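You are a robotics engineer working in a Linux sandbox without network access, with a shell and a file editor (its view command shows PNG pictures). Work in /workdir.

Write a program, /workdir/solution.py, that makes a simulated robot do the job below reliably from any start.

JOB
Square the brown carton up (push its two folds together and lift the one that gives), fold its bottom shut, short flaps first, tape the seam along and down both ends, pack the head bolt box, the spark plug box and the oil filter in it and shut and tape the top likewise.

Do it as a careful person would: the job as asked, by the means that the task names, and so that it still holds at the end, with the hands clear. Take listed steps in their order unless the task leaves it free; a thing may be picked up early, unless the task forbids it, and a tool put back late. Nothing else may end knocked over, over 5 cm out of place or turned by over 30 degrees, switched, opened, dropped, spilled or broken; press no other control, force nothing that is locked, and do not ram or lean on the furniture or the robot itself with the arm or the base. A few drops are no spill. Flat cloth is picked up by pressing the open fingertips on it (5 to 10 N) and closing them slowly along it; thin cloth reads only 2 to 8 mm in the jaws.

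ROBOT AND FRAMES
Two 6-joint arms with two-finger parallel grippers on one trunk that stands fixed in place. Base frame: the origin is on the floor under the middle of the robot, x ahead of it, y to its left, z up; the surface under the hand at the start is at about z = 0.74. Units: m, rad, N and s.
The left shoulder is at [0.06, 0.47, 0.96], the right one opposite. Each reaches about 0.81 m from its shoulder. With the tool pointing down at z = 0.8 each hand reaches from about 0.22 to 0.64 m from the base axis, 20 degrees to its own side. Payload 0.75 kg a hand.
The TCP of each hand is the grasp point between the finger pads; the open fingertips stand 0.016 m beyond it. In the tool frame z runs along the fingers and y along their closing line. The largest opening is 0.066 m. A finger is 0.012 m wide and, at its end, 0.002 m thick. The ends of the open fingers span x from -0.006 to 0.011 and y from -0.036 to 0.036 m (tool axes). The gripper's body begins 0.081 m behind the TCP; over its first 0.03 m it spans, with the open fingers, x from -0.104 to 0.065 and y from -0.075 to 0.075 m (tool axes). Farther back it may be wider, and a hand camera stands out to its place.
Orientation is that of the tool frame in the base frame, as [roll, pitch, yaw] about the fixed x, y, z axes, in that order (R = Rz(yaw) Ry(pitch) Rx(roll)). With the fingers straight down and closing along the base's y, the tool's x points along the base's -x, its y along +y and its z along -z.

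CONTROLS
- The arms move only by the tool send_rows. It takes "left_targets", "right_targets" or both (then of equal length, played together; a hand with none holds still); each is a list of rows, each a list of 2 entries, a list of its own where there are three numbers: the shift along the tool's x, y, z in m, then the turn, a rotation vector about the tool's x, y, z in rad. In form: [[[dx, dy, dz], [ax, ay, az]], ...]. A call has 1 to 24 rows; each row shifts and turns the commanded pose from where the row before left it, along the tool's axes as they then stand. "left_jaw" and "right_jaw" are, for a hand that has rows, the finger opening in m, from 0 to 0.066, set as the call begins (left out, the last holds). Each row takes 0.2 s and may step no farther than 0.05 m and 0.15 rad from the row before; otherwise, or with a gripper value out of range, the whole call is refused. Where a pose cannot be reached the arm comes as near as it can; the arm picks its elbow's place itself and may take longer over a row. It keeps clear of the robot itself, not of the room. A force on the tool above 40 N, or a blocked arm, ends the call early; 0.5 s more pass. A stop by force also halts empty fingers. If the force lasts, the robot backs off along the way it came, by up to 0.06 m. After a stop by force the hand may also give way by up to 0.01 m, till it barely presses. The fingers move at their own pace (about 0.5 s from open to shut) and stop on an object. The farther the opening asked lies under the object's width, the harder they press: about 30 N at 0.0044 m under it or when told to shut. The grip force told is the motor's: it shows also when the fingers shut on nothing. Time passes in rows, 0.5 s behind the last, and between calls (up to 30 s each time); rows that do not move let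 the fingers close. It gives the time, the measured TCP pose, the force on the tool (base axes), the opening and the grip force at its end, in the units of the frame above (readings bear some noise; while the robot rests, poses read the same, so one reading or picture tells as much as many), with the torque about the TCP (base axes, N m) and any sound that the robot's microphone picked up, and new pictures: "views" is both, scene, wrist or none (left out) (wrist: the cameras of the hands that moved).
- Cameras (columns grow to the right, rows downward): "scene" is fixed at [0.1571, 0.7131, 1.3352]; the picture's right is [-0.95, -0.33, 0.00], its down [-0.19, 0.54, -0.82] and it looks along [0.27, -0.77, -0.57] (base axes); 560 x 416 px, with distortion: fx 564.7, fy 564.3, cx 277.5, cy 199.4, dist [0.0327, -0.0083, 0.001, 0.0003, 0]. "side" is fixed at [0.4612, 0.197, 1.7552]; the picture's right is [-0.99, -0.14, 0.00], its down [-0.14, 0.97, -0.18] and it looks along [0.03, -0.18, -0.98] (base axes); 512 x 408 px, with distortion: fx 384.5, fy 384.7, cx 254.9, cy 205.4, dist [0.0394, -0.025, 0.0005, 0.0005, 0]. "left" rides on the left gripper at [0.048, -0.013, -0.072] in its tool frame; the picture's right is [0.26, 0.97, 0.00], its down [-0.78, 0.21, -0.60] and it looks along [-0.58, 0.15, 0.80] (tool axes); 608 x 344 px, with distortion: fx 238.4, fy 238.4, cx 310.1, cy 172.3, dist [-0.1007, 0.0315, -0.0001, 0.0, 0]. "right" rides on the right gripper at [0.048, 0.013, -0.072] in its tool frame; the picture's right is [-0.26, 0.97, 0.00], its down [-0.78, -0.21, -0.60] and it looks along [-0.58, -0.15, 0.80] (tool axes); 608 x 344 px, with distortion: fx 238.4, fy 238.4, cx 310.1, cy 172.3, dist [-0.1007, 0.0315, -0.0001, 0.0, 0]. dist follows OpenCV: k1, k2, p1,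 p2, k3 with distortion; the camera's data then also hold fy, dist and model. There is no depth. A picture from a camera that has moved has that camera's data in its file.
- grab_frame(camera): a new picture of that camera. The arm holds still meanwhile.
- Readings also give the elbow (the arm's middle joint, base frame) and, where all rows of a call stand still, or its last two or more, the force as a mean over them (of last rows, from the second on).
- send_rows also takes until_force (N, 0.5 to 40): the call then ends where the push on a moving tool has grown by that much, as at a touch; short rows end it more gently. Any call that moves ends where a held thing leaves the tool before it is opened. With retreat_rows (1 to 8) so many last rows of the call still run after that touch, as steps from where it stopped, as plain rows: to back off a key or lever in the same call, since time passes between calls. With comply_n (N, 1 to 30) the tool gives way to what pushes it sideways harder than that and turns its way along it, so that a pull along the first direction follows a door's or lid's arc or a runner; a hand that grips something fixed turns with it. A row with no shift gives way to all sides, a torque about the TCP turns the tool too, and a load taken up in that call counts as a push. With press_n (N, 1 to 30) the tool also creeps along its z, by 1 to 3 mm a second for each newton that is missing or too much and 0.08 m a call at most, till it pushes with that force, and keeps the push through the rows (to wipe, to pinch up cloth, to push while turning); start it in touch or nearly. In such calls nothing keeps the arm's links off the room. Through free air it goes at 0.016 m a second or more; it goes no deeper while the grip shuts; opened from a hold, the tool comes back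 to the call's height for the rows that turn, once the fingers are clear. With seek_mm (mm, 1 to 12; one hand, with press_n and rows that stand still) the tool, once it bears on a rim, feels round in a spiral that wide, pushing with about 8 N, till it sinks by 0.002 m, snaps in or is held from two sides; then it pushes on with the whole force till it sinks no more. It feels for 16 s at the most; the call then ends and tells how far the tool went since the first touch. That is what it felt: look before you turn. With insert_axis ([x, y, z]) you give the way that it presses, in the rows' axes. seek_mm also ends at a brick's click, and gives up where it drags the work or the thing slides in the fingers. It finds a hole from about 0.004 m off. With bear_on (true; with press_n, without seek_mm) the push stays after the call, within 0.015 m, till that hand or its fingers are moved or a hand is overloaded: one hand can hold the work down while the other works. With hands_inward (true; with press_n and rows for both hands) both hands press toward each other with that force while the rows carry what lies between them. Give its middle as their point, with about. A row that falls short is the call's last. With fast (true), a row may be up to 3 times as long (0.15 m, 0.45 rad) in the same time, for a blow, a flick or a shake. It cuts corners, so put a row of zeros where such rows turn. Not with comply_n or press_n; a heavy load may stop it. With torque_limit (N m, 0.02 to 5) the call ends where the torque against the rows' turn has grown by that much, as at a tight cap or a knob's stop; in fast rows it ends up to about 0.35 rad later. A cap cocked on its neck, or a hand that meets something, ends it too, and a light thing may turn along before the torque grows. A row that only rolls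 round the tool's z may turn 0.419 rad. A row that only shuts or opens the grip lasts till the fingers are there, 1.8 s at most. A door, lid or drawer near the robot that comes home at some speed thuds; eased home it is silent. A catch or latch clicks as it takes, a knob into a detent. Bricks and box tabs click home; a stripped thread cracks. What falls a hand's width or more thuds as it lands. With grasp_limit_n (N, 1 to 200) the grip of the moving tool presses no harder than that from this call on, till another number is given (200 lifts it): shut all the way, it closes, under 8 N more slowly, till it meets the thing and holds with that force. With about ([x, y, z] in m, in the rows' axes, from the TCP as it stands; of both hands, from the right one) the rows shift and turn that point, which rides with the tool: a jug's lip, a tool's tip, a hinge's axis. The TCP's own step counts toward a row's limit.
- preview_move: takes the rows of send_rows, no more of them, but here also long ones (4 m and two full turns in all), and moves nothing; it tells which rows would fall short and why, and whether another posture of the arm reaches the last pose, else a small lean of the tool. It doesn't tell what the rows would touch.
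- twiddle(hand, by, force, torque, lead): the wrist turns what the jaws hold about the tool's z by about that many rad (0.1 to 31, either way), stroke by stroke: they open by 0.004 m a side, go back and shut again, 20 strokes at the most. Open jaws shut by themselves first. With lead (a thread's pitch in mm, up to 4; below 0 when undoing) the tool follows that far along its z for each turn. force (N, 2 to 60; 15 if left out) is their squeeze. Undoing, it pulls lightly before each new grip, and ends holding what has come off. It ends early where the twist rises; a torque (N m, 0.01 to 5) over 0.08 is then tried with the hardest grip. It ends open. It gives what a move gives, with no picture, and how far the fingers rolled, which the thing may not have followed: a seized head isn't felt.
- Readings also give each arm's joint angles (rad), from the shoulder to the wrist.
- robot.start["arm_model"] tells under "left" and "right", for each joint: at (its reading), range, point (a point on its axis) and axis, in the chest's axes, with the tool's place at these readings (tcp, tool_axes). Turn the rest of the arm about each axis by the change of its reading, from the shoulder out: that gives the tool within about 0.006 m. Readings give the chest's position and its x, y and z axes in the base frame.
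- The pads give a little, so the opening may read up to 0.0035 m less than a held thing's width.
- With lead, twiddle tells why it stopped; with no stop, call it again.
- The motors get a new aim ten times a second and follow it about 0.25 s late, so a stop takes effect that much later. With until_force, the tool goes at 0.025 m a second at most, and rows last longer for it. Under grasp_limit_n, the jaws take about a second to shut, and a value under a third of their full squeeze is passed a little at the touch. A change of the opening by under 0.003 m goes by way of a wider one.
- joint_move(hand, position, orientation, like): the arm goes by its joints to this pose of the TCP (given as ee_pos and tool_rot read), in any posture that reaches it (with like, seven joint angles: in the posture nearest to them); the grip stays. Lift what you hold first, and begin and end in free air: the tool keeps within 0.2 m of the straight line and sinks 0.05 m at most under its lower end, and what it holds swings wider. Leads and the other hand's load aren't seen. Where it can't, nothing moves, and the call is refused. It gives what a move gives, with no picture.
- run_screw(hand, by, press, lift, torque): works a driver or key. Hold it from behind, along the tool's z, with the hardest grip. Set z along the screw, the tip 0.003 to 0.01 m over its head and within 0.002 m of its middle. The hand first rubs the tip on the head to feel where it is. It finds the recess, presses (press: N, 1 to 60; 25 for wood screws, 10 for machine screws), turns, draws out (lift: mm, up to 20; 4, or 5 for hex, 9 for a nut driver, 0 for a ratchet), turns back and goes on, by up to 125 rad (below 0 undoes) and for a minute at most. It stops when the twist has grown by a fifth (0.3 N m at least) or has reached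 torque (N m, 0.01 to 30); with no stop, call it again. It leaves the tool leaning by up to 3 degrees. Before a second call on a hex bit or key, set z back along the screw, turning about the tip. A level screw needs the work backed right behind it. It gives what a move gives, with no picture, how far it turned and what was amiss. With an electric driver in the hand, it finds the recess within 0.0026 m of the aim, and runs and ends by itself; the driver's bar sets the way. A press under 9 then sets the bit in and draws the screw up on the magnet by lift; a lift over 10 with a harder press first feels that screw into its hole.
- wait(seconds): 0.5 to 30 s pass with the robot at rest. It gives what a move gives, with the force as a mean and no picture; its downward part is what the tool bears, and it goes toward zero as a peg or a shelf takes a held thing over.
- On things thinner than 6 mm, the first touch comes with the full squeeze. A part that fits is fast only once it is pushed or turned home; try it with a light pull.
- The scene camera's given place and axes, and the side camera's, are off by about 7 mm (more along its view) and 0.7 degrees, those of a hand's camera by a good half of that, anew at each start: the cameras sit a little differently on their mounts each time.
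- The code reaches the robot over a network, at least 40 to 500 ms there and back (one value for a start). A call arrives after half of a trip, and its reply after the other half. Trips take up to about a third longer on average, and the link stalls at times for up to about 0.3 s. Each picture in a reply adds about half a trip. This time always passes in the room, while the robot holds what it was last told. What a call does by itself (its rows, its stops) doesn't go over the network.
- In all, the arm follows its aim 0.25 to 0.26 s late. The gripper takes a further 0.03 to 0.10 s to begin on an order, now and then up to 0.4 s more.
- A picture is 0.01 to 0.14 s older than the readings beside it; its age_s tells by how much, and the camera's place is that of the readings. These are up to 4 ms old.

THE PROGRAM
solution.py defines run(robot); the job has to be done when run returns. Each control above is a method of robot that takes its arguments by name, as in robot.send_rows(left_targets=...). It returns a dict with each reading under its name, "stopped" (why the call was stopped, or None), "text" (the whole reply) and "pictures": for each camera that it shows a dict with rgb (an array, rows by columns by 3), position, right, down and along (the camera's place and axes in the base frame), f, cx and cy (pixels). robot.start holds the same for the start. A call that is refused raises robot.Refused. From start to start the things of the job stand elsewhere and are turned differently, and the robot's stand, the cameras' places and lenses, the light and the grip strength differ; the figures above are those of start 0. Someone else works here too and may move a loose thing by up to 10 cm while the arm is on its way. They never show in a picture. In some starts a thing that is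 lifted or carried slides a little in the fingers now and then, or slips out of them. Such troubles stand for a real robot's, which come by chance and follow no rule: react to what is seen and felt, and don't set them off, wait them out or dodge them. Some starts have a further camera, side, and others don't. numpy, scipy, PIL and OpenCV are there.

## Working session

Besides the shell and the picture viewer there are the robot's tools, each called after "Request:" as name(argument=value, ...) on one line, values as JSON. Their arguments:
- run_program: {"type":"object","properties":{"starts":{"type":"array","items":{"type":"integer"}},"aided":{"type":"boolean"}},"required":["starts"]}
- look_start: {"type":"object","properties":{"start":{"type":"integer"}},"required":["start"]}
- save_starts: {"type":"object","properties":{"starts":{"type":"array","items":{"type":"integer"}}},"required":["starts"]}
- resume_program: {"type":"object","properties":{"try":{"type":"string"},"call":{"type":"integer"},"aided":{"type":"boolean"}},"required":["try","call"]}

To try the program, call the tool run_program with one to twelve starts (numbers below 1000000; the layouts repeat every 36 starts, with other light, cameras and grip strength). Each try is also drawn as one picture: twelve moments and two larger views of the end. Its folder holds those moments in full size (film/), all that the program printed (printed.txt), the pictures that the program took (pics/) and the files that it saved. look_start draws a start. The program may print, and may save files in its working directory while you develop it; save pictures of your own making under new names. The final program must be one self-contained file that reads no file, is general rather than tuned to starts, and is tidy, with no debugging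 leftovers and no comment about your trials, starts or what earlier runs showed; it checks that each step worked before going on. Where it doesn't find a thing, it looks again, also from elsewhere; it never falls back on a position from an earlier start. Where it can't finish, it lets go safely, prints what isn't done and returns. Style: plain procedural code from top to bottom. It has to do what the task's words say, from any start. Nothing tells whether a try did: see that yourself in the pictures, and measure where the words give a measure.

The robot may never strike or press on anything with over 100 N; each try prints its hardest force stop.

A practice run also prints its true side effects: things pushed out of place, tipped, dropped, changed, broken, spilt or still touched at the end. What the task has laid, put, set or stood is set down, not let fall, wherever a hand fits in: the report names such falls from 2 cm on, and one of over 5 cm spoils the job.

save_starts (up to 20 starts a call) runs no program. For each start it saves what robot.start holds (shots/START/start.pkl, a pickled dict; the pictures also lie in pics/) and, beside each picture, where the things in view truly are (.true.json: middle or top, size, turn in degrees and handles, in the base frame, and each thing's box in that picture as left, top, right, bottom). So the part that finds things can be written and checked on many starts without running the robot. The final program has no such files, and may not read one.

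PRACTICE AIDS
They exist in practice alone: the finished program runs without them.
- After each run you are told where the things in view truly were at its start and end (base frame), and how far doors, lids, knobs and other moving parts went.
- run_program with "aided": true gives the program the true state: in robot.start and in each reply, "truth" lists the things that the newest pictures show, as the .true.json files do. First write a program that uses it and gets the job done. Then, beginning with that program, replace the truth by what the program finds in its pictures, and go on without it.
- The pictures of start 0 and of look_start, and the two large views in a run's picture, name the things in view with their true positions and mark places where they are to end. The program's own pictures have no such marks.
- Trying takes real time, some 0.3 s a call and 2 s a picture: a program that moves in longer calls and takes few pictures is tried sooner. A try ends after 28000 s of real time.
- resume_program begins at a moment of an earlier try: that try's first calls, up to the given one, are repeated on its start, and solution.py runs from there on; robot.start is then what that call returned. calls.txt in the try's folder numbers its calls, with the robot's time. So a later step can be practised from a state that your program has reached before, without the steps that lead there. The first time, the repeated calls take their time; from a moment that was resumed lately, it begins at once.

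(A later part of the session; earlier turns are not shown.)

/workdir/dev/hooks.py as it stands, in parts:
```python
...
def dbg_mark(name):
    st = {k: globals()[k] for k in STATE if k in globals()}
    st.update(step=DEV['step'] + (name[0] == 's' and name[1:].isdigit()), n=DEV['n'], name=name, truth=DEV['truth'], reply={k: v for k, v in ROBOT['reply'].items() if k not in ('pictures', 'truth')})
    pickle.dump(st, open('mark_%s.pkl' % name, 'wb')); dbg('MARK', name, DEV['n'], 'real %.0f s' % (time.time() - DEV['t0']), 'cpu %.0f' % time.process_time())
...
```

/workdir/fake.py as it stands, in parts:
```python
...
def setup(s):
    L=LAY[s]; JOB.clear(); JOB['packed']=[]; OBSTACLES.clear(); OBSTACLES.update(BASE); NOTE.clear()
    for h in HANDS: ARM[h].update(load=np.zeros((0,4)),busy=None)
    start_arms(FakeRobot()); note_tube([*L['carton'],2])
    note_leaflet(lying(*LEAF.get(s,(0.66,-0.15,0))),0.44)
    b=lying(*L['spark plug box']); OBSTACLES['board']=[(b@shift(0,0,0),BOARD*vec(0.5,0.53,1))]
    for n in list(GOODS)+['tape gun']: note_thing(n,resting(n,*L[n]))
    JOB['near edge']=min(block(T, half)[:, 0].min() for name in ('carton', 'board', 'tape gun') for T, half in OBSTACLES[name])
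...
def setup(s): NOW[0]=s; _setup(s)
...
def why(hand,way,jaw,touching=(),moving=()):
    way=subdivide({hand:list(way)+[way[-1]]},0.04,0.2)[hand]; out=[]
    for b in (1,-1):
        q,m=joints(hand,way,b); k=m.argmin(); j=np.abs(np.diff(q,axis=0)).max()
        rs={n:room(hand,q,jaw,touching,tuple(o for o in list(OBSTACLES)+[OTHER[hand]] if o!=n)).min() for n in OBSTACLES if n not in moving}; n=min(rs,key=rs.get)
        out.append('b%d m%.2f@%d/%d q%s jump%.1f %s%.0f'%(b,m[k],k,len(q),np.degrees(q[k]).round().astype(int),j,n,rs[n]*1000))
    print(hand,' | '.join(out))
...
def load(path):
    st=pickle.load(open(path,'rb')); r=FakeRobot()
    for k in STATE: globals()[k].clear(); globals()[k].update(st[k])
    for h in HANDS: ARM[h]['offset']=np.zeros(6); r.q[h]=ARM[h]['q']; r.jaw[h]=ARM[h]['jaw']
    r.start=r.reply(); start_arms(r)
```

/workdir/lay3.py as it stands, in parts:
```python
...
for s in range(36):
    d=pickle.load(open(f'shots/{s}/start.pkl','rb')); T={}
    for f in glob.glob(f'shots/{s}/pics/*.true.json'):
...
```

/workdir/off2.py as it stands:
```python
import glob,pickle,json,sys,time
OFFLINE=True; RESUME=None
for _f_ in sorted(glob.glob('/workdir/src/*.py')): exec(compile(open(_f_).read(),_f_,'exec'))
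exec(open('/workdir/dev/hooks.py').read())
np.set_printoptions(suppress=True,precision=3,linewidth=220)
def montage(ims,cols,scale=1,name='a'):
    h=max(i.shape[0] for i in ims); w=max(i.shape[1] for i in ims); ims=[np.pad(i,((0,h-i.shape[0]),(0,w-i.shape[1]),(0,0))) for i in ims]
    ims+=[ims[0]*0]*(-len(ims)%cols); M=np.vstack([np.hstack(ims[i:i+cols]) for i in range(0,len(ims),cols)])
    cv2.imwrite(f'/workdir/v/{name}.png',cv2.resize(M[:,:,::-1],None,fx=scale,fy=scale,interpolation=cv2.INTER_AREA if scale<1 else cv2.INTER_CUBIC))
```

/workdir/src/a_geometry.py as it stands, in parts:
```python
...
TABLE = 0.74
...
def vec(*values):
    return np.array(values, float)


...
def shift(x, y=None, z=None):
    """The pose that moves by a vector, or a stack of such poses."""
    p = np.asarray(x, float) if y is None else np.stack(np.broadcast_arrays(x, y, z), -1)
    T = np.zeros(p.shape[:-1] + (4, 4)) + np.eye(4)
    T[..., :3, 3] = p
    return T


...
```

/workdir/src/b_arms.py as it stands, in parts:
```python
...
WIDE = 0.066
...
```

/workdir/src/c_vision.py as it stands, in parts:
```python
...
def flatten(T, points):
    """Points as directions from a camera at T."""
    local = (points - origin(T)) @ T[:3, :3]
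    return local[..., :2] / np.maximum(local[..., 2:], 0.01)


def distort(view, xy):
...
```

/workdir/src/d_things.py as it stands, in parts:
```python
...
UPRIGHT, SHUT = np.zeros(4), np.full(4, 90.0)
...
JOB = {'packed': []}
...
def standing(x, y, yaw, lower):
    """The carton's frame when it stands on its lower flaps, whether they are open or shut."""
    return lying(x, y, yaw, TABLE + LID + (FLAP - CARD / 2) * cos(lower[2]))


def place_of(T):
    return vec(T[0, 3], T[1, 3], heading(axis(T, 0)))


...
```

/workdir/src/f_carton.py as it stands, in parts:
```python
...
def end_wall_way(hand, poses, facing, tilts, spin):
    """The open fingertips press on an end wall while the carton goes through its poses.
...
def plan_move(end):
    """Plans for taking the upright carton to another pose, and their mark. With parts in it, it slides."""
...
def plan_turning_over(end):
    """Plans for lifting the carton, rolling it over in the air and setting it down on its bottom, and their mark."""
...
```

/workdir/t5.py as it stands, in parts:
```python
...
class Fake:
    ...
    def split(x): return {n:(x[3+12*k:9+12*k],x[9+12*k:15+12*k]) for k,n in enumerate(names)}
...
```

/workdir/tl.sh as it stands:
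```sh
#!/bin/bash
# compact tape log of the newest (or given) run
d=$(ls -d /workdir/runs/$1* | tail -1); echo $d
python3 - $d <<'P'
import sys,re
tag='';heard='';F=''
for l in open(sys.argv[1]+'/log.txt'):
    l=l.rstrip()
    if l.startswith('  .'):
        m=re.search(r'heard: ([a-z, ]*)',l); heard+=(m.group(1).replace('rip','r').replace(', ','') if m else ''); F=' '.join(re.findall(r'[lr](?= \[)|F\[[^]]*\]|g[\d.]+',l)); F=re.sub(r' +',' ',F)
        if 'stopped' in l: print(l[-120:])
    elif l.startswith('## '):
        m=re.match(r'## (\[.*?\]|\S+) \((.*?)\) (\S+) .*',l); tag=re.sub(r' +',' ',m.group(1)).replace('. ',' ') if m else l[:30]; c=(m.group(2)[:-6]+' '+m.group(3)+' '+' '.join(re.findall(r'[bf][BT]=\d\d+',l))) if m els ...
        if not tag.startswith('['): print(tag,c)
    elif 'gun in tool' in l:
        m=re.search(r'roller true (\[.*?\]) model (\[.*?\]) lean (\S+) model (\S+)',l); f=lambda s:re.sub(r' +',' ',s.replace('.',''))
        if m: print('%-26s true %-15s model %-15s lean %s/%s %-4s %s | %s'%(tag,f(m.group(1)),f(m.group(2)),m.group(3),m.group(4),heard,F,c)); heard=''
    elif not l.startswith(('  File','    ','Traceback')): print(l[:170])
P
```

```bash
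cd /workdir && ./tl.sh 076_start1 | sed -n '/MARK s0/,$p' | cut -c1-150 | head -120
```

```text
MARK s0 68 real 232 s cpu 10
opening [  0.414  -0.063 -67.536   2.   ] 0.2544
drag [  0.414  -0.063 -67.536] 0.7908 [  0.382  -0.06  -94.   ]
approach {left:(1 (0 0 72 90)) right:(1 (0 0 88 90))}
CHECK [ 1.775 -0.668  0.663] share 0.9617
CARTON [  0.384  -0.059 -93.849   1.997] doubt [0.1 0.1 0.1 0.1] share 0.9977 fits 1
##  (0.388 -0.06 0.742) -94 0  
opening [  0.384  -0.059 -93.849   1.997] 0.7908
approach {left:(0.7908 (0 64 90)) right:(1 (90))}
CHECK [ 0.345 -1.399  0.29 ] share 0.9522
tip height 0.005481
tip height 0.0091
## squeezed 21 (0.393 -0.052 0 
## lifted 14 (0.394 -0.051 0.7 
square 0.387 -0.145 -95 
bent 0.387 -0.158 -94 
CARTON [  0.377  -0.166 -93.943  93.075] doubt [0.2 0.4 0.1 0.2] share 0.9515 fits 1
##  (0.38 -0.165 0.742) -94 0  
MARK s1 131 real 422 s cpu 12
approach {left:(0.9562 ([30.    30.    26.667 23.333 20.    16.667 13.333 10.    10.    10.   ] 0)) right:(1 ([40. 40. 37. 34. 31. 28. 25. 22. 22. 22.
CHECK [-0.279  0.637  0.517] share 0.8283
gripped 0.008205 0.008913
carried 0.313 -0.158 -96 
CARTON [  0.384  -0.162 -95.777  92.156  -0.368   1.742  -0.88    0.675] doubt [0.2 0.3 0.1 0.2 1.4 0.3 0.3 0.3] share 0.9226 fits 1
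##  (0.313 -0.156 0.866) -95 9 
MARK s2 151 real 476 s cpu 13
place [  0.39  -0.17 -42.  ] 0.8284 11
approach {left:(0.7199 (20 0)) right:(0.6784 (40 0))}
CHECK [0.134 3.06  1.871] share 0.8907
gripped 0.006403 0.006692
carried 0.342 -0.23 -42 
CARTON [  0.39   -0.174 -41.058  87.984  -0.752   0.335  -0.812   1.435] doubt [0.3 0.2 0.1 0.2 0.3 0.6 0.3 0.3] share 0.8923 fits 1
##  (0.341 -0.231 0.866) -42 9 
place None 1.024 0
approach {left:(1 (90)) right:(0.9042 (90))}
CHECK [ 0.368 -0.08   0.06 ] share 0.8194
## pinched [162, 162] (0.342 - 
## pinched [162, 162] (0.342 - 
## pinched [162, 162] (0.342 - 
## pinched [162, 162] (0.342 - 
CARTON [  0.389  -0.174 -42.673  91.803  90.034  96.28   -0.975  -0.041] doubt [ 0.2  0.3  0.1  0.2 10.6  1.3  0.3  0.4] share 0.9458 fits 1
##  (0.342 -0.233 0.866) -42 9 
place None 1.12 0
approach {left:(1 (-20 42 90)) right:(1 (-20 42 90))}
CHECK [ 0.665 -2.     0.063] share 0.7358
shutting 0.004244
shutting 0.01128
shutting 0.01919
shutting 0.02299
shutting 0.01107
shutting 0.001745
shut 0.346 -0.229 -42 bB=90 fB=90
CARTON [  0.392  -0.171 -42.034  89.149  91.591  98.797  51.866  52.642] doubt [ 0.2  0.2  0.1  0.2 11.4 10.6  0.4  0.4] share 0.9019 fits 1
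##  (0.345 -0.228 0.866) -42 9 
place None 1.12 0
MARK longs3 225 real 754 s cpu 16
THING tape gun [ 0.424 -0.45  -2.653] doubt [0.316 0.242 0.16 ] share 0.82 true ((0.428 -0.449 0.769) -3 0)
approach {right:(0.5731 (-12 0.07 1))}
LAST LOOK tape gun right [-3.698  2.896 -0.234] 0.9123
gripped 0.345 -0.228 -42 bB=53 fB=53
gripped                    true [-251 -46 -150] model [-286 -223 -345] lean 90/33      r F[-1 1 8] g23.2 | 0.345 -0.228 -42 bB=53 fB=53
hover 0.345 -0.228 -42 bB=53 fB=53
hover                      true [-166 -29 -40]  model [-166 -1 -40]   lean -12/-12      r F[18 1 3] g21.6 | 0.345 -0.228 -42 bB=53 fB=53
MARK gun3 239 real 794 s cpu 16
HELD [43.426 -0.516  0.05   0.101  1.443 -0.976] [0.254 0.516 0.081 0.252 0.167 0.137] 0.7231 1
approach {left:(1 ())}
CHECK [ 2.02  -2.602  0.451] share 0.8065
straddled 0.347 -0.226 -42 bB=90 fB=90
[-134.5 -68 -12 0 0 ]      true [-135 1 -71]    model [-135 2 -68]    lean -12/-12      r F[16 0 0] g21.6 | 0.347 -0.226 -42 bB=90 fB=90
[-126.5 -68 -12 3.1 0 ]    true [-127 -1 -73]   model [-101 -2 -59]   lean -10/-16      r F[19 -1 -1] g22.7 | 0.347 -0.226 -42 bB=90 fB=90
[-126.5 -25 -12 3.1 -1 ]   true [-125 -3 -25]   model [-101 -5 -12]   lean -11/-17 r    r F[-10 -4 -12] g22.7 | 0.347 -0.226 -42 bB=90 fB=90
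[-126.5 -2 -12 3.1 0 ]     true [-126 -1 -6]    model [-100 -1 7]     lean -11/-17 r    r F[ 1 -4 -11] g23.0 | 0.347 -0.226 -42 bB=90 fB=90
[-119.5 15 -8 1.5 0 ]      true [-103 3 14]     model [-96 5 20]      lean -10/-12      r F[11 2 -1] g21.6 | 0.347 -0.226 -42 bB=90 fB=90
[-107 12.5 -3 1 2 ]        true [-97 3 12]      model [-94 4 17]      lean -4/-4      r F[13 2 7] g21.6 | 0.347 -0.226 -42 bB=90 fB=90
[-60 12.5 10 0.3 3.5]      true [-62 -0 12]     model [-57 3 15]      lean 12/11 rrr  r F[9 4 9] g21.6 | 0.347 -0.226 -42 bB=90 fB=90
[-20 12.5 23 0.3 3.5]      true [-17 2 12]      model [-11 3 14]      lean 24/22 rr   r F[2 0 5] g21.6 | 0.346 -0.227 -42 bB=90 fB=90
[20 12.5 33 1 3.5]         true [26 5 12]       model [35 3 10]       lean 33/31 rr   r F[ 0 -10 -2] g21.8 | 0.346 -0.227 -42 bB=90 fB=90
[60 12.5 40 1 3.5]         true [64 2 11]       model [77 2 6]        lean 41/38 rr   r F[ 2 -11 0] g22.1 | 0.346 -0.227 -42 bB=90 fB=90
[100 12.5 45 1 3.5]        true [100 2 12]      model [118 2 0]       lean 48/42 r    r F[ 3 -12 -2] g22.4 | 0.346 -0.227 -42 bB=90 fB=90
[113 12.5 50 1 2.5]        true [144 -13 -21]   model [140 -4 -15]    lean 44/46      r F[ 3 -13 -9] g21.8 | 0.346 -0.227 -42 bB=90 fB=90
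[142 4 58 0 0.]            true [135 -12 4]     model [144 -3 -6]     lean 63/60      r F[ 4 -17 -7] g21.6 | 0.346 -0.227 -42 bB=90 fB=90
[138 -20 58 0 0.]          true [126 -9 -17]    model [136 -0 -27]    lean 64/60      r F[-2 3 0] g21.6 | 0.346 -0.227 -42 bB=90 fB=90
settled 0.346 -0.227 -42 bB=90 fB=90
settled                    true [131 -17 -12]   model [140 -6 -21]    lean 61/58      r F[-2 14 -6] g21.6 | 0.346 -0.227 -42 bB=90 fB=90
[126.5 -20 58 -2.3 0 ]     true [125 -13 -9]    model [118 -2 -5]     lean 59/60      r F[-8 21 0] g23.0 | 0.347 -0.227 -42 bB=90 fB=90
[126.5 -45 58 -2.3 0.5]    true [116 -22 -10]   model [118 0 -20]     lean 64/61 r    r F[-10 10 8] g21.8 | 0.356 -0.235 -40 bB=90 fB=90
[126.5 -72 58 -2.3 0.5]    true [104 -32 -8]    model [114 2 -37]     lean 71/63      r F[-11 11 11] g21.8 | 0.367 -0.243 -38 bB=90 fB=90
[155 -60 58 0 0.]          true [147 -33 -42]   model [153 -6 -58]    lean 63/58      r F[ 4 -16 -5] g21.6 | 0.367 -0.243 -38 bB=90 fB=90
[140 80 25 0 0.]           true [131 -20 90]    model [145 -4 86]     lean 29/25 snap r F[ 0 0 -10] g21.6 | 0.367 -0.243 -38 bB=90 fB=90
MARK tape3 294 real 978 s cpu 17
HELD [47.896  0.936 -1.064 -3.393 -0.432  0.077] [0.509 0.388 0.091 0.65  0.11  0.29 ] 0.8043 1
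lowering 0.5099 (-15 0 1)
HELD [49.23  -0.997 -0.591 -6.248  0.049  5.039] [1.069 0.488 0.126 1.282 0.154 0.582] 0.6533 1
down 0.367 -0.244 -38 bB=90 fB=90
down                       true [-275 -51 -150] model [-302 -201 -313] lean 90/46      r F[2 0 0] g21.6 | 0.367 -0.244 -38 bB=90 fB=90
THING tape gun [  0.424  -0.45  -17.502] doubt [0.254 0.219 0.178] share 0.8476 true ((0.429 -0.451 0.769) -17 0)
gun left [ -0.     -0.001 -14.849]
CARTON [  0.411  -0.182 -37.906  89.39   79.101  89.963  84.598  84.177] doubt [ 0.2  0.3  0.2  0.3  1.8 11.9  1.   1. ] share 0.8091 fits 2
##  (0.367 -0.244 0.866) -38 9 
TAPE left [0.36 0.2  0.01 0.   0.   0.01 0.37 0.36 0.35 0.35 0.35 0.34 0.33 0.33 0.31 0.28 0.26 0.25 0.22 0.2 ] 0.1842 1
TAPE left [ 0.35  0.24  0.03  0.01  0.   -0.    0.2   0.21  0.21  0.23  0.24  0.26  0.27  0.27  0.28  0.3   0.3   0.3   0.31  0.33] 0.1839 1
TAPE left [0.36 0.2  0.02 0.01 0.   0.   0.37 0.38 0.36 0.36 0.36 0.35 0.35 0.34 0.33 0.3  0.3  0.36 0.34 0.31] 0.1691 0
place None 0.3941 1583
MARK longs3 323 real 1071 s cpu 23
THING tape gun [  0.424  -0.451 -17.076] doubt [0.259 0.239 0.23 ] share 1 true ((0.429 -0.451 0.769) -17 0)
approach {right:(0.9346 (0 0.17 1))}
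LAST LOOK tape gun right [-1.743  3.     0.299] 0.56
gripped 0.367 -0.244 -38 bB=90 fB=90
gripped                    true [-246 -72 -150] model [-237 -235 -345] lean 90/35      r F[2 0 8] g21.6 | 0.367 -0.244 -38 bB=90 fB=90
hover 0.367 -0.244 -38 bB=90 fB=90
hover                      true [-167 -30 -39]  model [-166 -1 -38]   lean -12/-12      r F[-21 -1 -14] g21.6 | 0.367 -0.244 -38 bB=90 fB=90
MARK gun3 339 real 1128 s cpu 23
HELD [43.731  0.497  0.152 -0.148  0.468 -0.18 ] [0.391 0.338 0.084 0.519 0.087 0.261] 0.81 1
approach {left:(0.2741 ())}
CHECK [ 1.243 -2.189  0.085] share 0.8562
straddled 0.367 -0.245 -38 bB=90 fB=90
[-134.5 -68 -12 0 0 ]      true [-133 -3 -68]   model [-133 1 -64]    lean -12/-12      r F[18 0 0] g21.6 | 0.367 -0.245 -38 bB=90 fB=90
[-126.5 -68 -12 3.1 0 ]    true [-129 -4 -71]   model [-104 -5 -57]   lean -10/-16      r F[22 -2 0] g23.0 | 0.367 -0.245 -38 bB=90 fB=90
[-126.5 -25 -12 3.1 -1 ]   true [-127 -1 -24]   model [-103 -2 -10]   lean -11/-17 r    r F[-13 -4 -13] g23.0 | 0.367 -0.245 -38 bB=90 fB=90
[-126.5 -2 -12 3.1 0 ]     true [-126 -1 0]     model [-101 -0 14]    lean -11/-17 rr   r F[-13 -4 -10] g23.0 | 0.367 -0.245 -38 bB=90 fB=90
```

```bash
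cd /workdir && ./tl.sh 076_start1 | sed -n '/MARK s0/,$p' | cut -c1-150 | sed -n '121,160p'; echo; ./tl.sh 076_start2 | sed -n '/MARK gun3/,/MARK s3/p' | cut -c1-150
```

```text
[-119.5 15 -8 1.5 0 ]      true [-101 1 17]     model [-97 2 23]      lean -11/-12      r F[21 2 5] g21.6 | 0.367 -0.245 -38 bB=90 fB=90
[-107 12.5 -3 1 2 ]        true [-97 2 11]      model [-94 4 17]      lean -4/-4      r F[15 2 7] g21.6 | 0.367 -0.245 -38 bB=90 fB=90
[-60 12.5 10 0.3 3.5]      true [-59 3 12]      model [-54 3 15]      lean 11/10 rr   r F[10 5 7] g21.6 | 0.367 -0.245 -38 bB=90 fB=90
[-20 12.5 23 0.3 3.5]      true [-10 3 12]      model [-7 1 15]       lean 23/22 rrr  r F[7 6 5] g21.6 | 0.367 -0.245 -38 bB=90 fB=90
[20 12.5 33 1 3.5]         true [32 4 12]       model [38 3 13]       lean 32/31 rr   r F[ 0 -9 -3] g21.6 | 0.367 -0.245 -38 bB=90 fB=90
[60 12.5 40 1 3.5]         true [69 5 12]       model [79 5 9]        lean 40/37 rr   r F[ 1 -10 -1] g21.8 | 0.367 -0.245 -38 bB=90 fB=90
[100 12.5 45 1 3.5]        true [106 1 12]      model [117 0 5]       lean 46/42 r    r F[ 2 -11 -2] g22.1 | 0.367 -0.245 -38 bB=90 fB=90
[113 12.5 50 1 2.5]        true [147 -10 -20]   model [143 -5 -14]    lean 44/45      r F[ 3 -12 -9] g21.6 | 0.367 -0.245 -38 bB=90 fB=90
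[142 4 58 0 0.]            true [136 -7 8]      model [145 -2 -1]     lean 63/60      r F[ 4 -14 -6] g21.6 | 0.367 -0.245 -38 bB=90 fB=90
[138 -20 58 0 0.]          true [129 -6 -14]    model [138 -2 -22]    lean 63/60      r F[-2 2 0] g21.6 | 0.367 -0.245 -38 bB=90 fB=90
settled 0.367 -0.245 -38 bB=90 fB=90
settled                    true [129 -3 -11]    model [139 -2 -21]    lean 61/58      r F[-3 12 -6] g21.6 | 0.367 -0.245 -38 bB=90 fB=90
[126.5 -20 58 -2.3 0 ]     true [125 -7 -19]    model [119 2 -10]     lean 58/60 r    r F[-8 18 -2] g23.0 | 0.367 -0.245 -38 bB=90 fB=90
[126.5 -45 58 -2.3 0.5]    true [123 -12 -44]   model [118 1 -34]     lean 58/60 r    r F[-7 6 2] g23.2 | 0.369 -0.247 -37 bB=90 fB=90
[126.5 -72 58 -2.3 0.5]    true [124 -8 -72]    model [118 0 -63]     lean 58/60      r F[-6 6 2] g23.2 | 0.369 -0.247 -37 bB=90 fB=90
[155 -60 58 0 0.]          true [158 -18 -67]   model [152 -3 -59]    lean 57/58      r F[ 5 -13 -4] g23.2 | 0.369 -0.247 -37 bB=90 fB=90
[140 80 25 0 0.]           true [152 -13 79]    model [142 -2 84]     lean 23/25 snap r F[ 0 1 -11] g23.0 | 0.369 -0.247 -37 bB=90 fB=90
MARK tape3 395 real 1347 s cpu 25
HELD [47.398  2.098 -6.562 -1.908 -0.823  1.172] [0.67  0.467 0.107 0.843 0.166 0.381] 0.8214 1
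lowering 0.5108 (-15 0 1)
HELD [42.461  1.102 -0.68  -0.929 -0.001  2.48 ] [0.486 0.665 0.117 0.505 0.238 0.288] 0.7203 1
down 0.369 -0.247 -37 bB=90 fB=90
down                       true [-251 -71 -150] model [-253 -230 -331] lean 90/41      r F[-2 0 1] g21.6 | 0.369 -0.247 -37 bB=90 fB=90
THING tape gun [  0.427  -0.451 -17.977] doubt [0.262 0.22  0.173] share 0.8155 true ((0.431 -0.452 0.769) -18 0)
gun left [  0.003  -0.001 -15.324]
CARTON [  0.412  -0.185 -37.926  89.674  82.866  89.933  84.855  83.227] doubt [ 0.2  0.3  0.2  0.2  2.1 11.8  1.   0.8] share 0.8009 fits 2
##  (0.369 -0.247 0.866) -37 9 
TAPE left [0.36 0.34 0.33 0.35 0.32 0.32 0.37 0.36 0.37 0.36 0.35 0.34 0.34 0.33 0.32 0.3  0.28 0.26 0.23 0.21] 0.1841 1
TAPE right [0.12 0.12 0.11 0.1  0.11 0.11 0.38 0.37 0.37 0.37 0.37 0.36 0.36 0.37 0.37 0.36 0.36 0.36 0.37 0.36] 0.1915 1
MARK s3 422 real 1439 s cpu 27
place [  0.39  -0.09 -82.  ] -0.9669 1583
approach {left:(0.7805 ([ 15.     15.     15.     15.     15.     14.489  12.99   10.607   7.5     3.882   0.     -8.8   -17.    -24.042 -29.445 -32.8
TROUBLE Traceback (most recent call last):
RuntimeError: it is out of reach or hemmed in

CARTON [  0.412  -0.186 -37.787  90.308  81.744  89.619  85.896  84.859] doubt [ 0.2  0.3  0.1  0.2  1.2 11.9  0.9  0.8] share 0.8471 fits 2
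##  (0.369 -0.247 0.866) -37 9 
place [  0.39  -0.09 -82.  ] -0.9772 1583
approach {left:(0.7697 ([ 15.     15.     15.     15.     15.     14.489  12.99   10.607   7.5     3.882   0.     -8.8   -17.    -24.042 -29.445 -32.8
TROUBLE Traceback (most recent call last):

MARK gun3 244 real 792 s cpu 20
HELD [32.542  1.605 -0.071 -0.081  1.438 -3.661] [0.218 0.257 0.065 0.234 0.066 0.138] 0.5831 1
approach {left:(1 ())}
CHECK [ 0.121 -0.128  0.416] share 0.732
straddled 0.342 -0.219 -42 bB=90 fB=90
[-134.5 -68 -12 0 0 ]      true [-138 -1 -69]   model [-134 -0 -66]   lean -12/-12      r F[18 1 1] g21.9 | 0.342 -0.219 -42 bB=90 fB=90
[-126.5 -68 -12 3.1 0 ]    true [-129 -4 -71]   model [-100 -6 -57]   lean -11/-18      r F[ 1 -3 -2] g23.0 | 0.342 -0.219 -42 bB=90 fB=90
[-126.5 -25 -12 3.1 -1 ]   true [-127 -1 -25]   model [-100 -3 -10]   lean -12/-18 r    r F[-12 -5 -13] g23.0 | 0.342 -0.219 -42 bB=90 fB=90
[-126.5 -2 -12 3.1 0 ]     true [-128 3 -5]     model [-100 1 10]     lean -11/-18 r    r F[-12 -5 -14] g23.2 | 0.342 -0.219 -42 bB=90 fB=90
[-119.5 15 -8 1.5 0 ]      true [-117 4 12]     model [-97 2 21]      lean -8/-12      r F[12 1 1] g22.5 | 0.342 -0.219 -42 bB=90 fB=90
[-107 12.5 -3 1 2 ]        true [-107 6 12]     model [-96 3 17]      lean -2/-4      r F[14 3 8] g22.1 | 0.342 -0.219 -42 bB=90 fB=90
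[-60 12.5 10 0.3 3.5]      true [-63 5 12]      model [-56 2 15]      lean 11/10 rrr  r F[8 6 8] g21.9 | 0.342 -0.219 -42 bB=90 fB=90
[-20 12.5 23 0.3 3.5]      true [-16 6 12]      model [-11 3 13]      lean 22/22 r    r F[ 1 -1 4] g21.9 | 0.342 -0.219 -42 bB=90 fB=90
[20 12.5 33 1 3.5]         true [25 5 12]       model [40 2 9]        lean 32/30 rr   r F[-1 -9 -3] g22.1 | 0.342 -0.219 -42 bB=90 fB=90
[60 12.5 40 1 3.5]         true [63 3 12]       model [83 0 2]        lean 41/36 rr   r F[ 0 -11 -3] g22.5 | 0.342 -0.219 -42 bB=90 fB=90
[100 12.5 45 1 3.5]        true [95 8 13]       model [121 2 -3]      lean 48/41 r    r F[ 3 -14 -3] g23.0 | 0.342 -0.219 -42 bB=90 fB=90
[113 12.5 50 1 2.5]        true [156 8 -27]     model [138 -2 -6]     lean 40/46      r F[ 4 -16 -8] g22.1 | 0.342 -0.219 -42 bB=90 fB=90
[142 4 58 0 0.]            true [144 12 -7]     model [145 -3 -2]     lean 58/60      r F[ 4 -20 -8] g23.0 | 0.342 -0.219 -42 bB=90 fB=90
[138 -20 58 0 0.]          true [138 14 -30]    model [139 0 -25]     lean 59/60      r F[-7 24 -3] g23.0 | 0.342 -0.219 -42 bB=90 fB=90
settled 0.342 -0.219 -42 bB=90 fB=90
settled                    true [137 12 -24]    model [137 -1 -19]    lean 56/58      r F[-5 23 -3] g23.0 | 0.342 -0.219 -42 bB=90 fB=90
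[126.5 -20 58 -2.3 0 ]     true [124 -8 -24]    model [120 4 -12]     lean 56/60 r    r F[-7 24 -4] g24.2 | 0.342 -0.222 -42 bB=90 fB=90
[126.5 -45 58 -2.3 0.5]    true [123 -8 -46]    model [120 -0 -35]    lean 56/59 r    r F[-7 17 0] g24.4 | 0.342 -0.222 -42 bB=90 fB=90
[126.5 -72 58 -2.3 0.5]    true [124 -9 -73]    model [119 -1 -62]    lean 56/60      r F[-5 7 3] g24.4 | 0.342 -0.223 -42 bB=90 fB=90
[155 -60 58 0 0.]          true [158 -15 -70]   model [155 -3 -59]    lean 54/58      r F[ 4 -19 -6] g23.9 | 0.342 -0.223 -42 bB=90 fB=90
[140 80 25 0 0.]           true [146 -10 80]    model [140 -2 85]     lean 22/25 snap r F[-2 -7 -9] g23.7 | 0.342 -0.222 -42 bB=90 fB=90
MARK tape3 302 real 975 s cpu 21
HELD [36.52   3.896 -7.068 -2.438  0.08   1.344] [0.636 0.687 0.092 0.824 0.215 0.437] 0.6405 1
lowering 0.4755 (15 0 0)
HELD [20.354  0.232  0.034 -0.304 -0.481 -1.238] [0.224 0.457 0.089 0.323 0.162 0.422] 0.5166 5
down 0.342 -0.223 -42 bB=90 fB=90
down                       true [-209 -41 -150] model [-317 -201 -344] lean 90/27      r F[-5 1 4] g21.9 | 0.342 -0.223 -42 bB=90 fB=90
THING tape gun [ 0.434 -0.459 16.281] doubt [0.25  0.223 0.187] share 0.9895 true ((0.436 -0.461 0.769) 16 0)
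gun left [ 0.003 -0.    15.476]
CARTON [  0.392  -0.165 -41.601  88.355  86.81   90.914  83.173  85.859] doubt [ 0.2  0.2  0.1  0.2  9.9 11.9  1.   1.6] share 0.8973 fits 1
##  (0.342 -0.223 0.866) -42 9 
TAPE left [0.32 0.31 0.3  0.3  0.3  0.3  0.38 0.38 0.37 0.37 0.37 0.38 0.36 0.35 0.33 0.33 0.31 0.39 0.36 0.34] 0.179 0
TAPE right [0.15 0.15 0.16 0.15 0.15 0.16 0.38 0.38 0.38 0.38 0.39 0.39 0.39 0.39 0.4  0.39 0.39 0.4  0.39 0.38] 0.1983 1
MARK s3 328 real 1056 s cpu 23
```

```bash
cd /workdir && cat > t1.py <<'E'
exec(open('/workdir/fake.py').read())
load('runs/076_start1/mark_s3.pkl'); print(place_of(JOB['carton']), JOB['near edge'])
T=JOB['carton']; end=standing(0.37,-0.08,-78,SHUT)
p,m=plan_turning_over(end); print(m,{h:p[h]['mark'] for h in p})
why('right',p['right']['way'],WIDE,(),('carton',))
for e in [(0.39,-0.17,-42),(0.39,-0.15,-58),(0.39,-0.12,-70)]:
    p,m=plan_move(standing(*e,UPRIGHT)); print(e,m,{h:(p[h]['mark'],p[h]['choice']) for h in p}); why('right',p['right']['way'],WIDE,(),('carton',))
for dip in (10,20,30,40,50):
  for dz in (-0.005,0.008,0.025):
    w=end_wall_way('right',np.array([T@shift(0,0,dz)]),0,dip,0); print(dip,dz,end=' '); why('right',w,WIDE,(),('carton',))
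E
python3 t1.py; for s in 1 2; do grep -A4 '## lifted' runs/076_start$s/log.txt | cut -c1-170; done
```

```text
[  0.412  -0.185 -37.926] 0.25683148812367174
-0.9669023458914955 {'left': np.float64(0.7805216342478932), 'right': np.float64(-0.9669023458914955)}
right b1 m-0.29@0/45 q[  8  69  11  46 129  67] jump0.3 tape gun37 | b-1 m-0.42@0/45 q[   8   69   11 -134 -129 -113] jump6.0 tape gun37
(0.39, -0.17, -42) -1.0216424767813483 {'left': (1, [30, 0]), 'right': (np.float64(-1.0216424767813483), [40, 0])}
right b1 m-0.31@0/17 q[   8   67   11   46  130 -112] jump0.2 tape gun119 | b-1 m-0.44@0/17 q[   8   67   11 -134 -130   68] jump0.2 tape gun119
(0.39, -0.15, -58) -1.0216424767813483 {'left': (1, [20, 0]), 'right': (np.float64(-1.0216424767813483), [40, 0])}
right b1 m-0.31@0/17 q[   8   67   11   46  130 -112] jump0.2 tape gun97 | b-1 m-0.44@0/17 q[   8   67   11 -134 -130   68] jump0.2 tape gun97
(0.39, -0.12, -70) -1.0216424767813483 {'left': (1, [20, 0]), 'right': (np.float64(-1.0216424767813483), [40, 0])}
right b1 m-0.31@0/17 q[   8   67   11   46  130 -112] jump0.2 tape gun94 | b-1 m-0.44@0/17 q[   8   67   11 -134 -130   68] jump0.2 tape gun94
10 -0.005 right b1 m-0.44@7/9 q[   6   80   11   75  135 -102] jump0.1 tape gun68 | b-1 m-0.54@0/9 q[   6   78   11 -104 -136   81] jump0.1 tape gun68
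10 0.008 right b1 m-0.44@0/9 q[  6  77  11  78 136 -98] jump0.1 tape gun79 | b-1 m-0.54@0/9 q[   6   77   11 -102 -136   82] jump0.1 tape gun79
10 0.025 right b1 m-0.45@0/9 q[  6  75  11  79 136 -96] jump0.1 tape gun89 | b-1 m-0.55@0/9 q[   6   75   11 -101 -136   84] jump0.1 tape gun89
20 -0.005 right b1 m-0.41@0/9 q[   6   75   11   66  134 -105] jump0.1 tape gun84 | b-1 m-0.51@0/9 q[   6   75   11 -114 -134   75] jump0.1 tape gun84
20 0.008 right b1 m-0.41@0/9 q[   6   74   11   67  135 -103] jump0.2 tape gun91 | b-1 m-0.52@0/9 q[   6   74   11 -113 -135   77] jump0.2 tape gun91
20 0.025 right b1 m-0.43@0/9 q[   6   72   11   68  135 -101] jump0.2 tape gun102 | b-1 m-0.53@0/9 q[   6   72   11 -112 -135   79] jump0.2 tape gun102
30 -0.005 right b1 m-0.36@0/9 q[   7   72   11   56  132 -109] jump0.4 tape gun99 | b-1 m-0.47@0/9 q[   7   72   11 -124 -132   71] jump0.4 tape gun99
30 0.008 right b1 m-0.37@0/9 q[   7   70   11   56  133 -108] jump0.4 tape gun107 | b-1 m-0.48@0/9 q[   7   70   11 -124 -133   72] jump0.4 tape gun107
30 0.025 right b1 m-0.39@0/9 q[   7   69   11   58  134 -106] jump0.4 tape gun119 | b-1 m-0.50@0/9 q[   7   69   11 -122 -134   74] jump0.4 tape gun119
40 -0.005 right b1 m-0.29@0/9 q[   8   69   11   46  129 -113] jump0.3 tape gun112 | b-1 m-0.42@0/9 q[   8   69   11 -134 -129   67] jump0.3 tape gun112
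40 0.008 right b1 m-0.31@0/9 q[   8   67   11   46  130 -112] jump0.3 tape gun122 | b-1 m-0.44@0/9 q[   8   67   11 -134 -130   68] jump0.3 tape gun122
40 0.025 right b1 m-0.33@0/9 q[   8   66   11   47  131 -110] jump0.4 tape gun136 | b-1 m-0.46@0/9 q[   8   66   11 -133 -131   70] jump0.4 tape gun136
50 -0.005 right b1 m-0.21@0/9 q[  10   66   11   36  126 -116] jump0.4 tape gun118 | b-1 m-0.37@0/9 q[  10   66   11 -144 -126   64] jump0.4 tape gun118
50 0.008 right b1 m-0.23@0/9 q[  10   65   11   37  127 -115] jump0.4 tape gun126 | b-1 m-0.39@0/9 q[  10   65   11 -143 -127   65] jump0.4 tape gun126
50 0.025 right b1 m-0.26@0/9 q[  10   63   11   38  128 -114] jump0.3 tape gun137 | b-1 m-0.41@0/9 q[  10   63   11 -142 -128   66] jump0.3 tape gun137
## lifted 14 (0.394 -0.051 0.743) -94 1 bB=0 bT=0 bw=150 fB=0 fT=0 lB=0 lT=0 lw=29 rB=0 rT=0
  .117 t218 l [0.399 0.068 0.755] e[ 7 10 -2] r[0 0 1] F[4 7 6] g0.0 r [ 0.38  -0.204  0.905] e[ 5 -5  1] r[ 0 -1  0] F[ -8 -10   5] g66.1
  .118 t222 l [ 0.397 -0.024  0.754] e[12 11 -2] r[0 0 1] F[-4 15  5] g0.0 r [ 0.374 -0.251  0.92 ] e[ 3 -2  5] r[ 1 -1  0] F[8 2 6] g65.8
## square (0.387 -0.145 0.744) -95 1 bB=0 bT=0 bw=97 fB=0 fT=0 lB=0 lT=0 lw=82 rB=0 rT=0
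  .120 t224 r [ 0.375 -0.246  0.917] e[ 4  4 21] r[ 2 -2 -1] F[-19 -10  29] g65.5
## lifted 12 (0.391 -0.049 0.743) -105 1 bB=0 bT=0 bw=152 fB=0 fT=0 lB=0 lT=0 lw=27 rB=0 rT=0 rw=27
  .111 t216 l [0.419 0.067 0.756] e[11 11 -2] r[ 1 -1  1] F[7 7 6] g0.0 r [ 0.349 -0.2    0.902] e[ 2 -4  1] r[0 0 0] F[ -9 -12   9] g66.0
  .112 t218 l [0.42  0.049 0.755] e[18 18 -2] r[1 0 2] F[-7 24 10] g0.0 r [ 0.354 -0.18   0.917] e[ 3 -3  4] r[ 0 -1  0] F[ -6 -10  12] g66.0
## square (0.389 -0.07 0.744) -106 1 bB=0 bT=0 bw=101 fB=0 fT=0 lB=0 lT=0 lw=78 rB=0 rT=0 rw=78
  .114 t220 r [ 0.355 -0.177  0.914] e[ 4  3 18] r[ 1 -2  0] F[-12 -12  25] g66.0
```

```bash
cd /workdir && for s in 1 2 3; do grep -A5 '## square' runs/076_start$s/log.txt | cut -c1-120; done; python3 - <<'E'
import re,glob,numpy as np
for f in sorted(glob.glob('/workdir/runs/07[2-6]*/log.txt')):
    last=''; out=[]
    for l in open(f):
        if l.startswith('  .'):
            for h,e,F in re.findall(r' ([lr]) \[[^]]*\] e(\[[^]]*\]) r\[[^]]*\] F\[([^]]*)\]',l):
                n=np.linalg.norm([float(x) for x in F.split()])
                if n>29: out.append('%s %s%d e%s <%s>'%(l.split()[0],h,n,re.sub(' +',' ',e),last))
        else: last=re.sub(' +',' ',l[:16]).strip()
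    print(f[14:24],'; '.join(out))
E
```

```text
## square (0.387 -0.145 0.744) -95 1 bB=0 bT=0 bw=97 fB=0 fT=0 lB=0 lT=0 lw=82 rB=0 rT=0
  .120 t224 r [ 0.375 -0.246  0.917] e[ 4  4 21] r[ 2 -2 -1] F[-19 -10  29] g65.5
  .121 t226 l [0.392 0.066 0.916] e[0 2 0] r[0 0 0] F[ 8 -7 -4] g0.0
  .122 t229 r [ 0.387 -0.129  0.87 ] e[ 7 -3 15] r[ 0 -2  0] F[-11 -15  21] g66.1
## bent (0.387 -0.158 0.742) -94 0 bB=0 bT=0 bw=45 fB=0 fT=0 lB=0 lT=0 lw=135 rB=0 rT=0 rw=135
  .125 t252 r [ 0.374 -0.222  0.915] e[2 4 9] r[ 1 -1  0] F[7 7 8] g65.5
## square (0.389 -0.07 0.744) -106 1 bB=0 bT=0 bw=101 fB=0 fT=0 lB=0 lT=0 lw=78 rB=0 rT=0 rw=78
  .114 t220 r [ 0.355 -0.177  0.914] e[ 4  3 18] r[ 1 -2  0] F[-12 -12  25] g66.0
  .115 t222 l [0.426 0.126 0.915] e[ 1 -2 -1] r[0 0 0] F[-2  1 -6] g0.0
  .116 t225 r [ 0.384 -0.06   0.869] e[ 5 -2 14] r[ 0 -1  0] F[-10 -16  20] g66.0
## bent (0.378 -0.09 0.742) -103 0 bB=0 bT=0 bw=45 fB=0 fT=0 lB=0 lT=0 lw=135 rB=0 rT=0 rw=135
  .119 t248 r [ 0.358 -0.152  0.914] e[1 3 8] r[ 1 -1  0] F[6 8 8] g65.3
## square (0.43 -0.087 0.742) -113 0 bB=0 bT=0 bw=92 fB=0 fT=0 lB=0 lT=0 lw=87 rB=0 rT=0 rw=87
  .127 t251 r [ 0.395 -0.172  0.906] e[ 3  4 10] r[ 1 -1  0] F[-8 -7 10] g66.0
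  .128 t253 l [0.514 0.118 0.919] e[0 2 5] r[0 0 0] F[-2  0 -6] g0.0
  .129 t256 r [ 0.447 -0.062  0.869] e[ 6  0 13] r[ 1 -1  0] F[-12 -14  14] g65.6
## bent (0.438 -0.079 0.742) -113 0 bB=0 bT=0 bw=45 fB=0 fT=0 lB=0 lT=0 lw=135 rB=0 rT=0 rw=135
  .132 t280 r [ 0.404 -0.154  0.908] e[2 0 2] r[0 0 0] F[9 8 2] g66.0
072_start0 .315 l34 e[5 6 5] <## carried (0.46>; .360 l29 e[5 6 0] <CHECK [ 0.183 -2>
073_start0 
074_start0 
075_start0 .558 l29 e[8 6 0] <CHECK [ 1.179 1>; .597 r31 e[ 0 0 17] <## pinched [154,>
076_start1 .120 r36 e[ 4 4 21] <## square (0.387>
076_start2 .97 r30 e[1 2 4] <CHECK [-0.05 -0>; .114 r30 e[ 4 3 18] <## square (0.389>; .391 r30 e[ 3 1 21] <CHECK [ 2.104 -0>; .408 r30 e[ 1 0 21] <CHECK [0.744 1.9>; .425 r30 e[ 4 0 21] <CHECK [1.022 2.1>; .442 r33 e[ 6 0 21] <CHECK [ 0.664 0>; .485 r34 e[ 6 2 21] <CHECK [ 0.847 -0>
076_start3 
```

```bash
cd /workdir && cat > t2.py <<'E'
exec(open('/workdir/fake.py').read())
import importlib
ims=[]
for s in (4,5,9,33,23,26,10,35):
    st=pickle.load(open(f'shots/{s}/start.pkl','rb')); p=st['pictures']['scene']
    T=shift(p['position']); T[:3,:3]=np.column_stack([p['right'],p['down'],p['along']])
    view=dict(focus=vec(p['f'],p.get('fy',p['f'])),centre=vec(p['cx'],p['cy']),dist=np.array(p.get('dist',np.zeros(5)),float))
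    X,Y=np.meshgrid(np.arange(0.8,0.15,-0.0025),np.arange(0.45,-0.55,-0.0025),indexing='ij'); P=np.stack([X,Y,0*X+TABLE],-1)
    px=distort(view,flatten(T,P)).astype(np.float32); im=cv2.remap(p['rgb'],px[...,0],px[...,1],cv2.INTER_LINEAR)
    setup(s); r=int((0.8-JOB['near edge'])/0.0025); im[r,::4]=(255,0,0); im[int((0.8-0.25)/0.0025),::8]=(0,255,255); im[int((0.8-0.3)/0.0025),::8]=(0,255,255)
    cv2.putText(im,'%d %.3f'%(s,JOB['near edge']),(3,14),0,0.5,(255,255,0),1); ims.append(im)
montage(ims,3,0.9)
E
python3 t2.py
```

```text
(no output)
```

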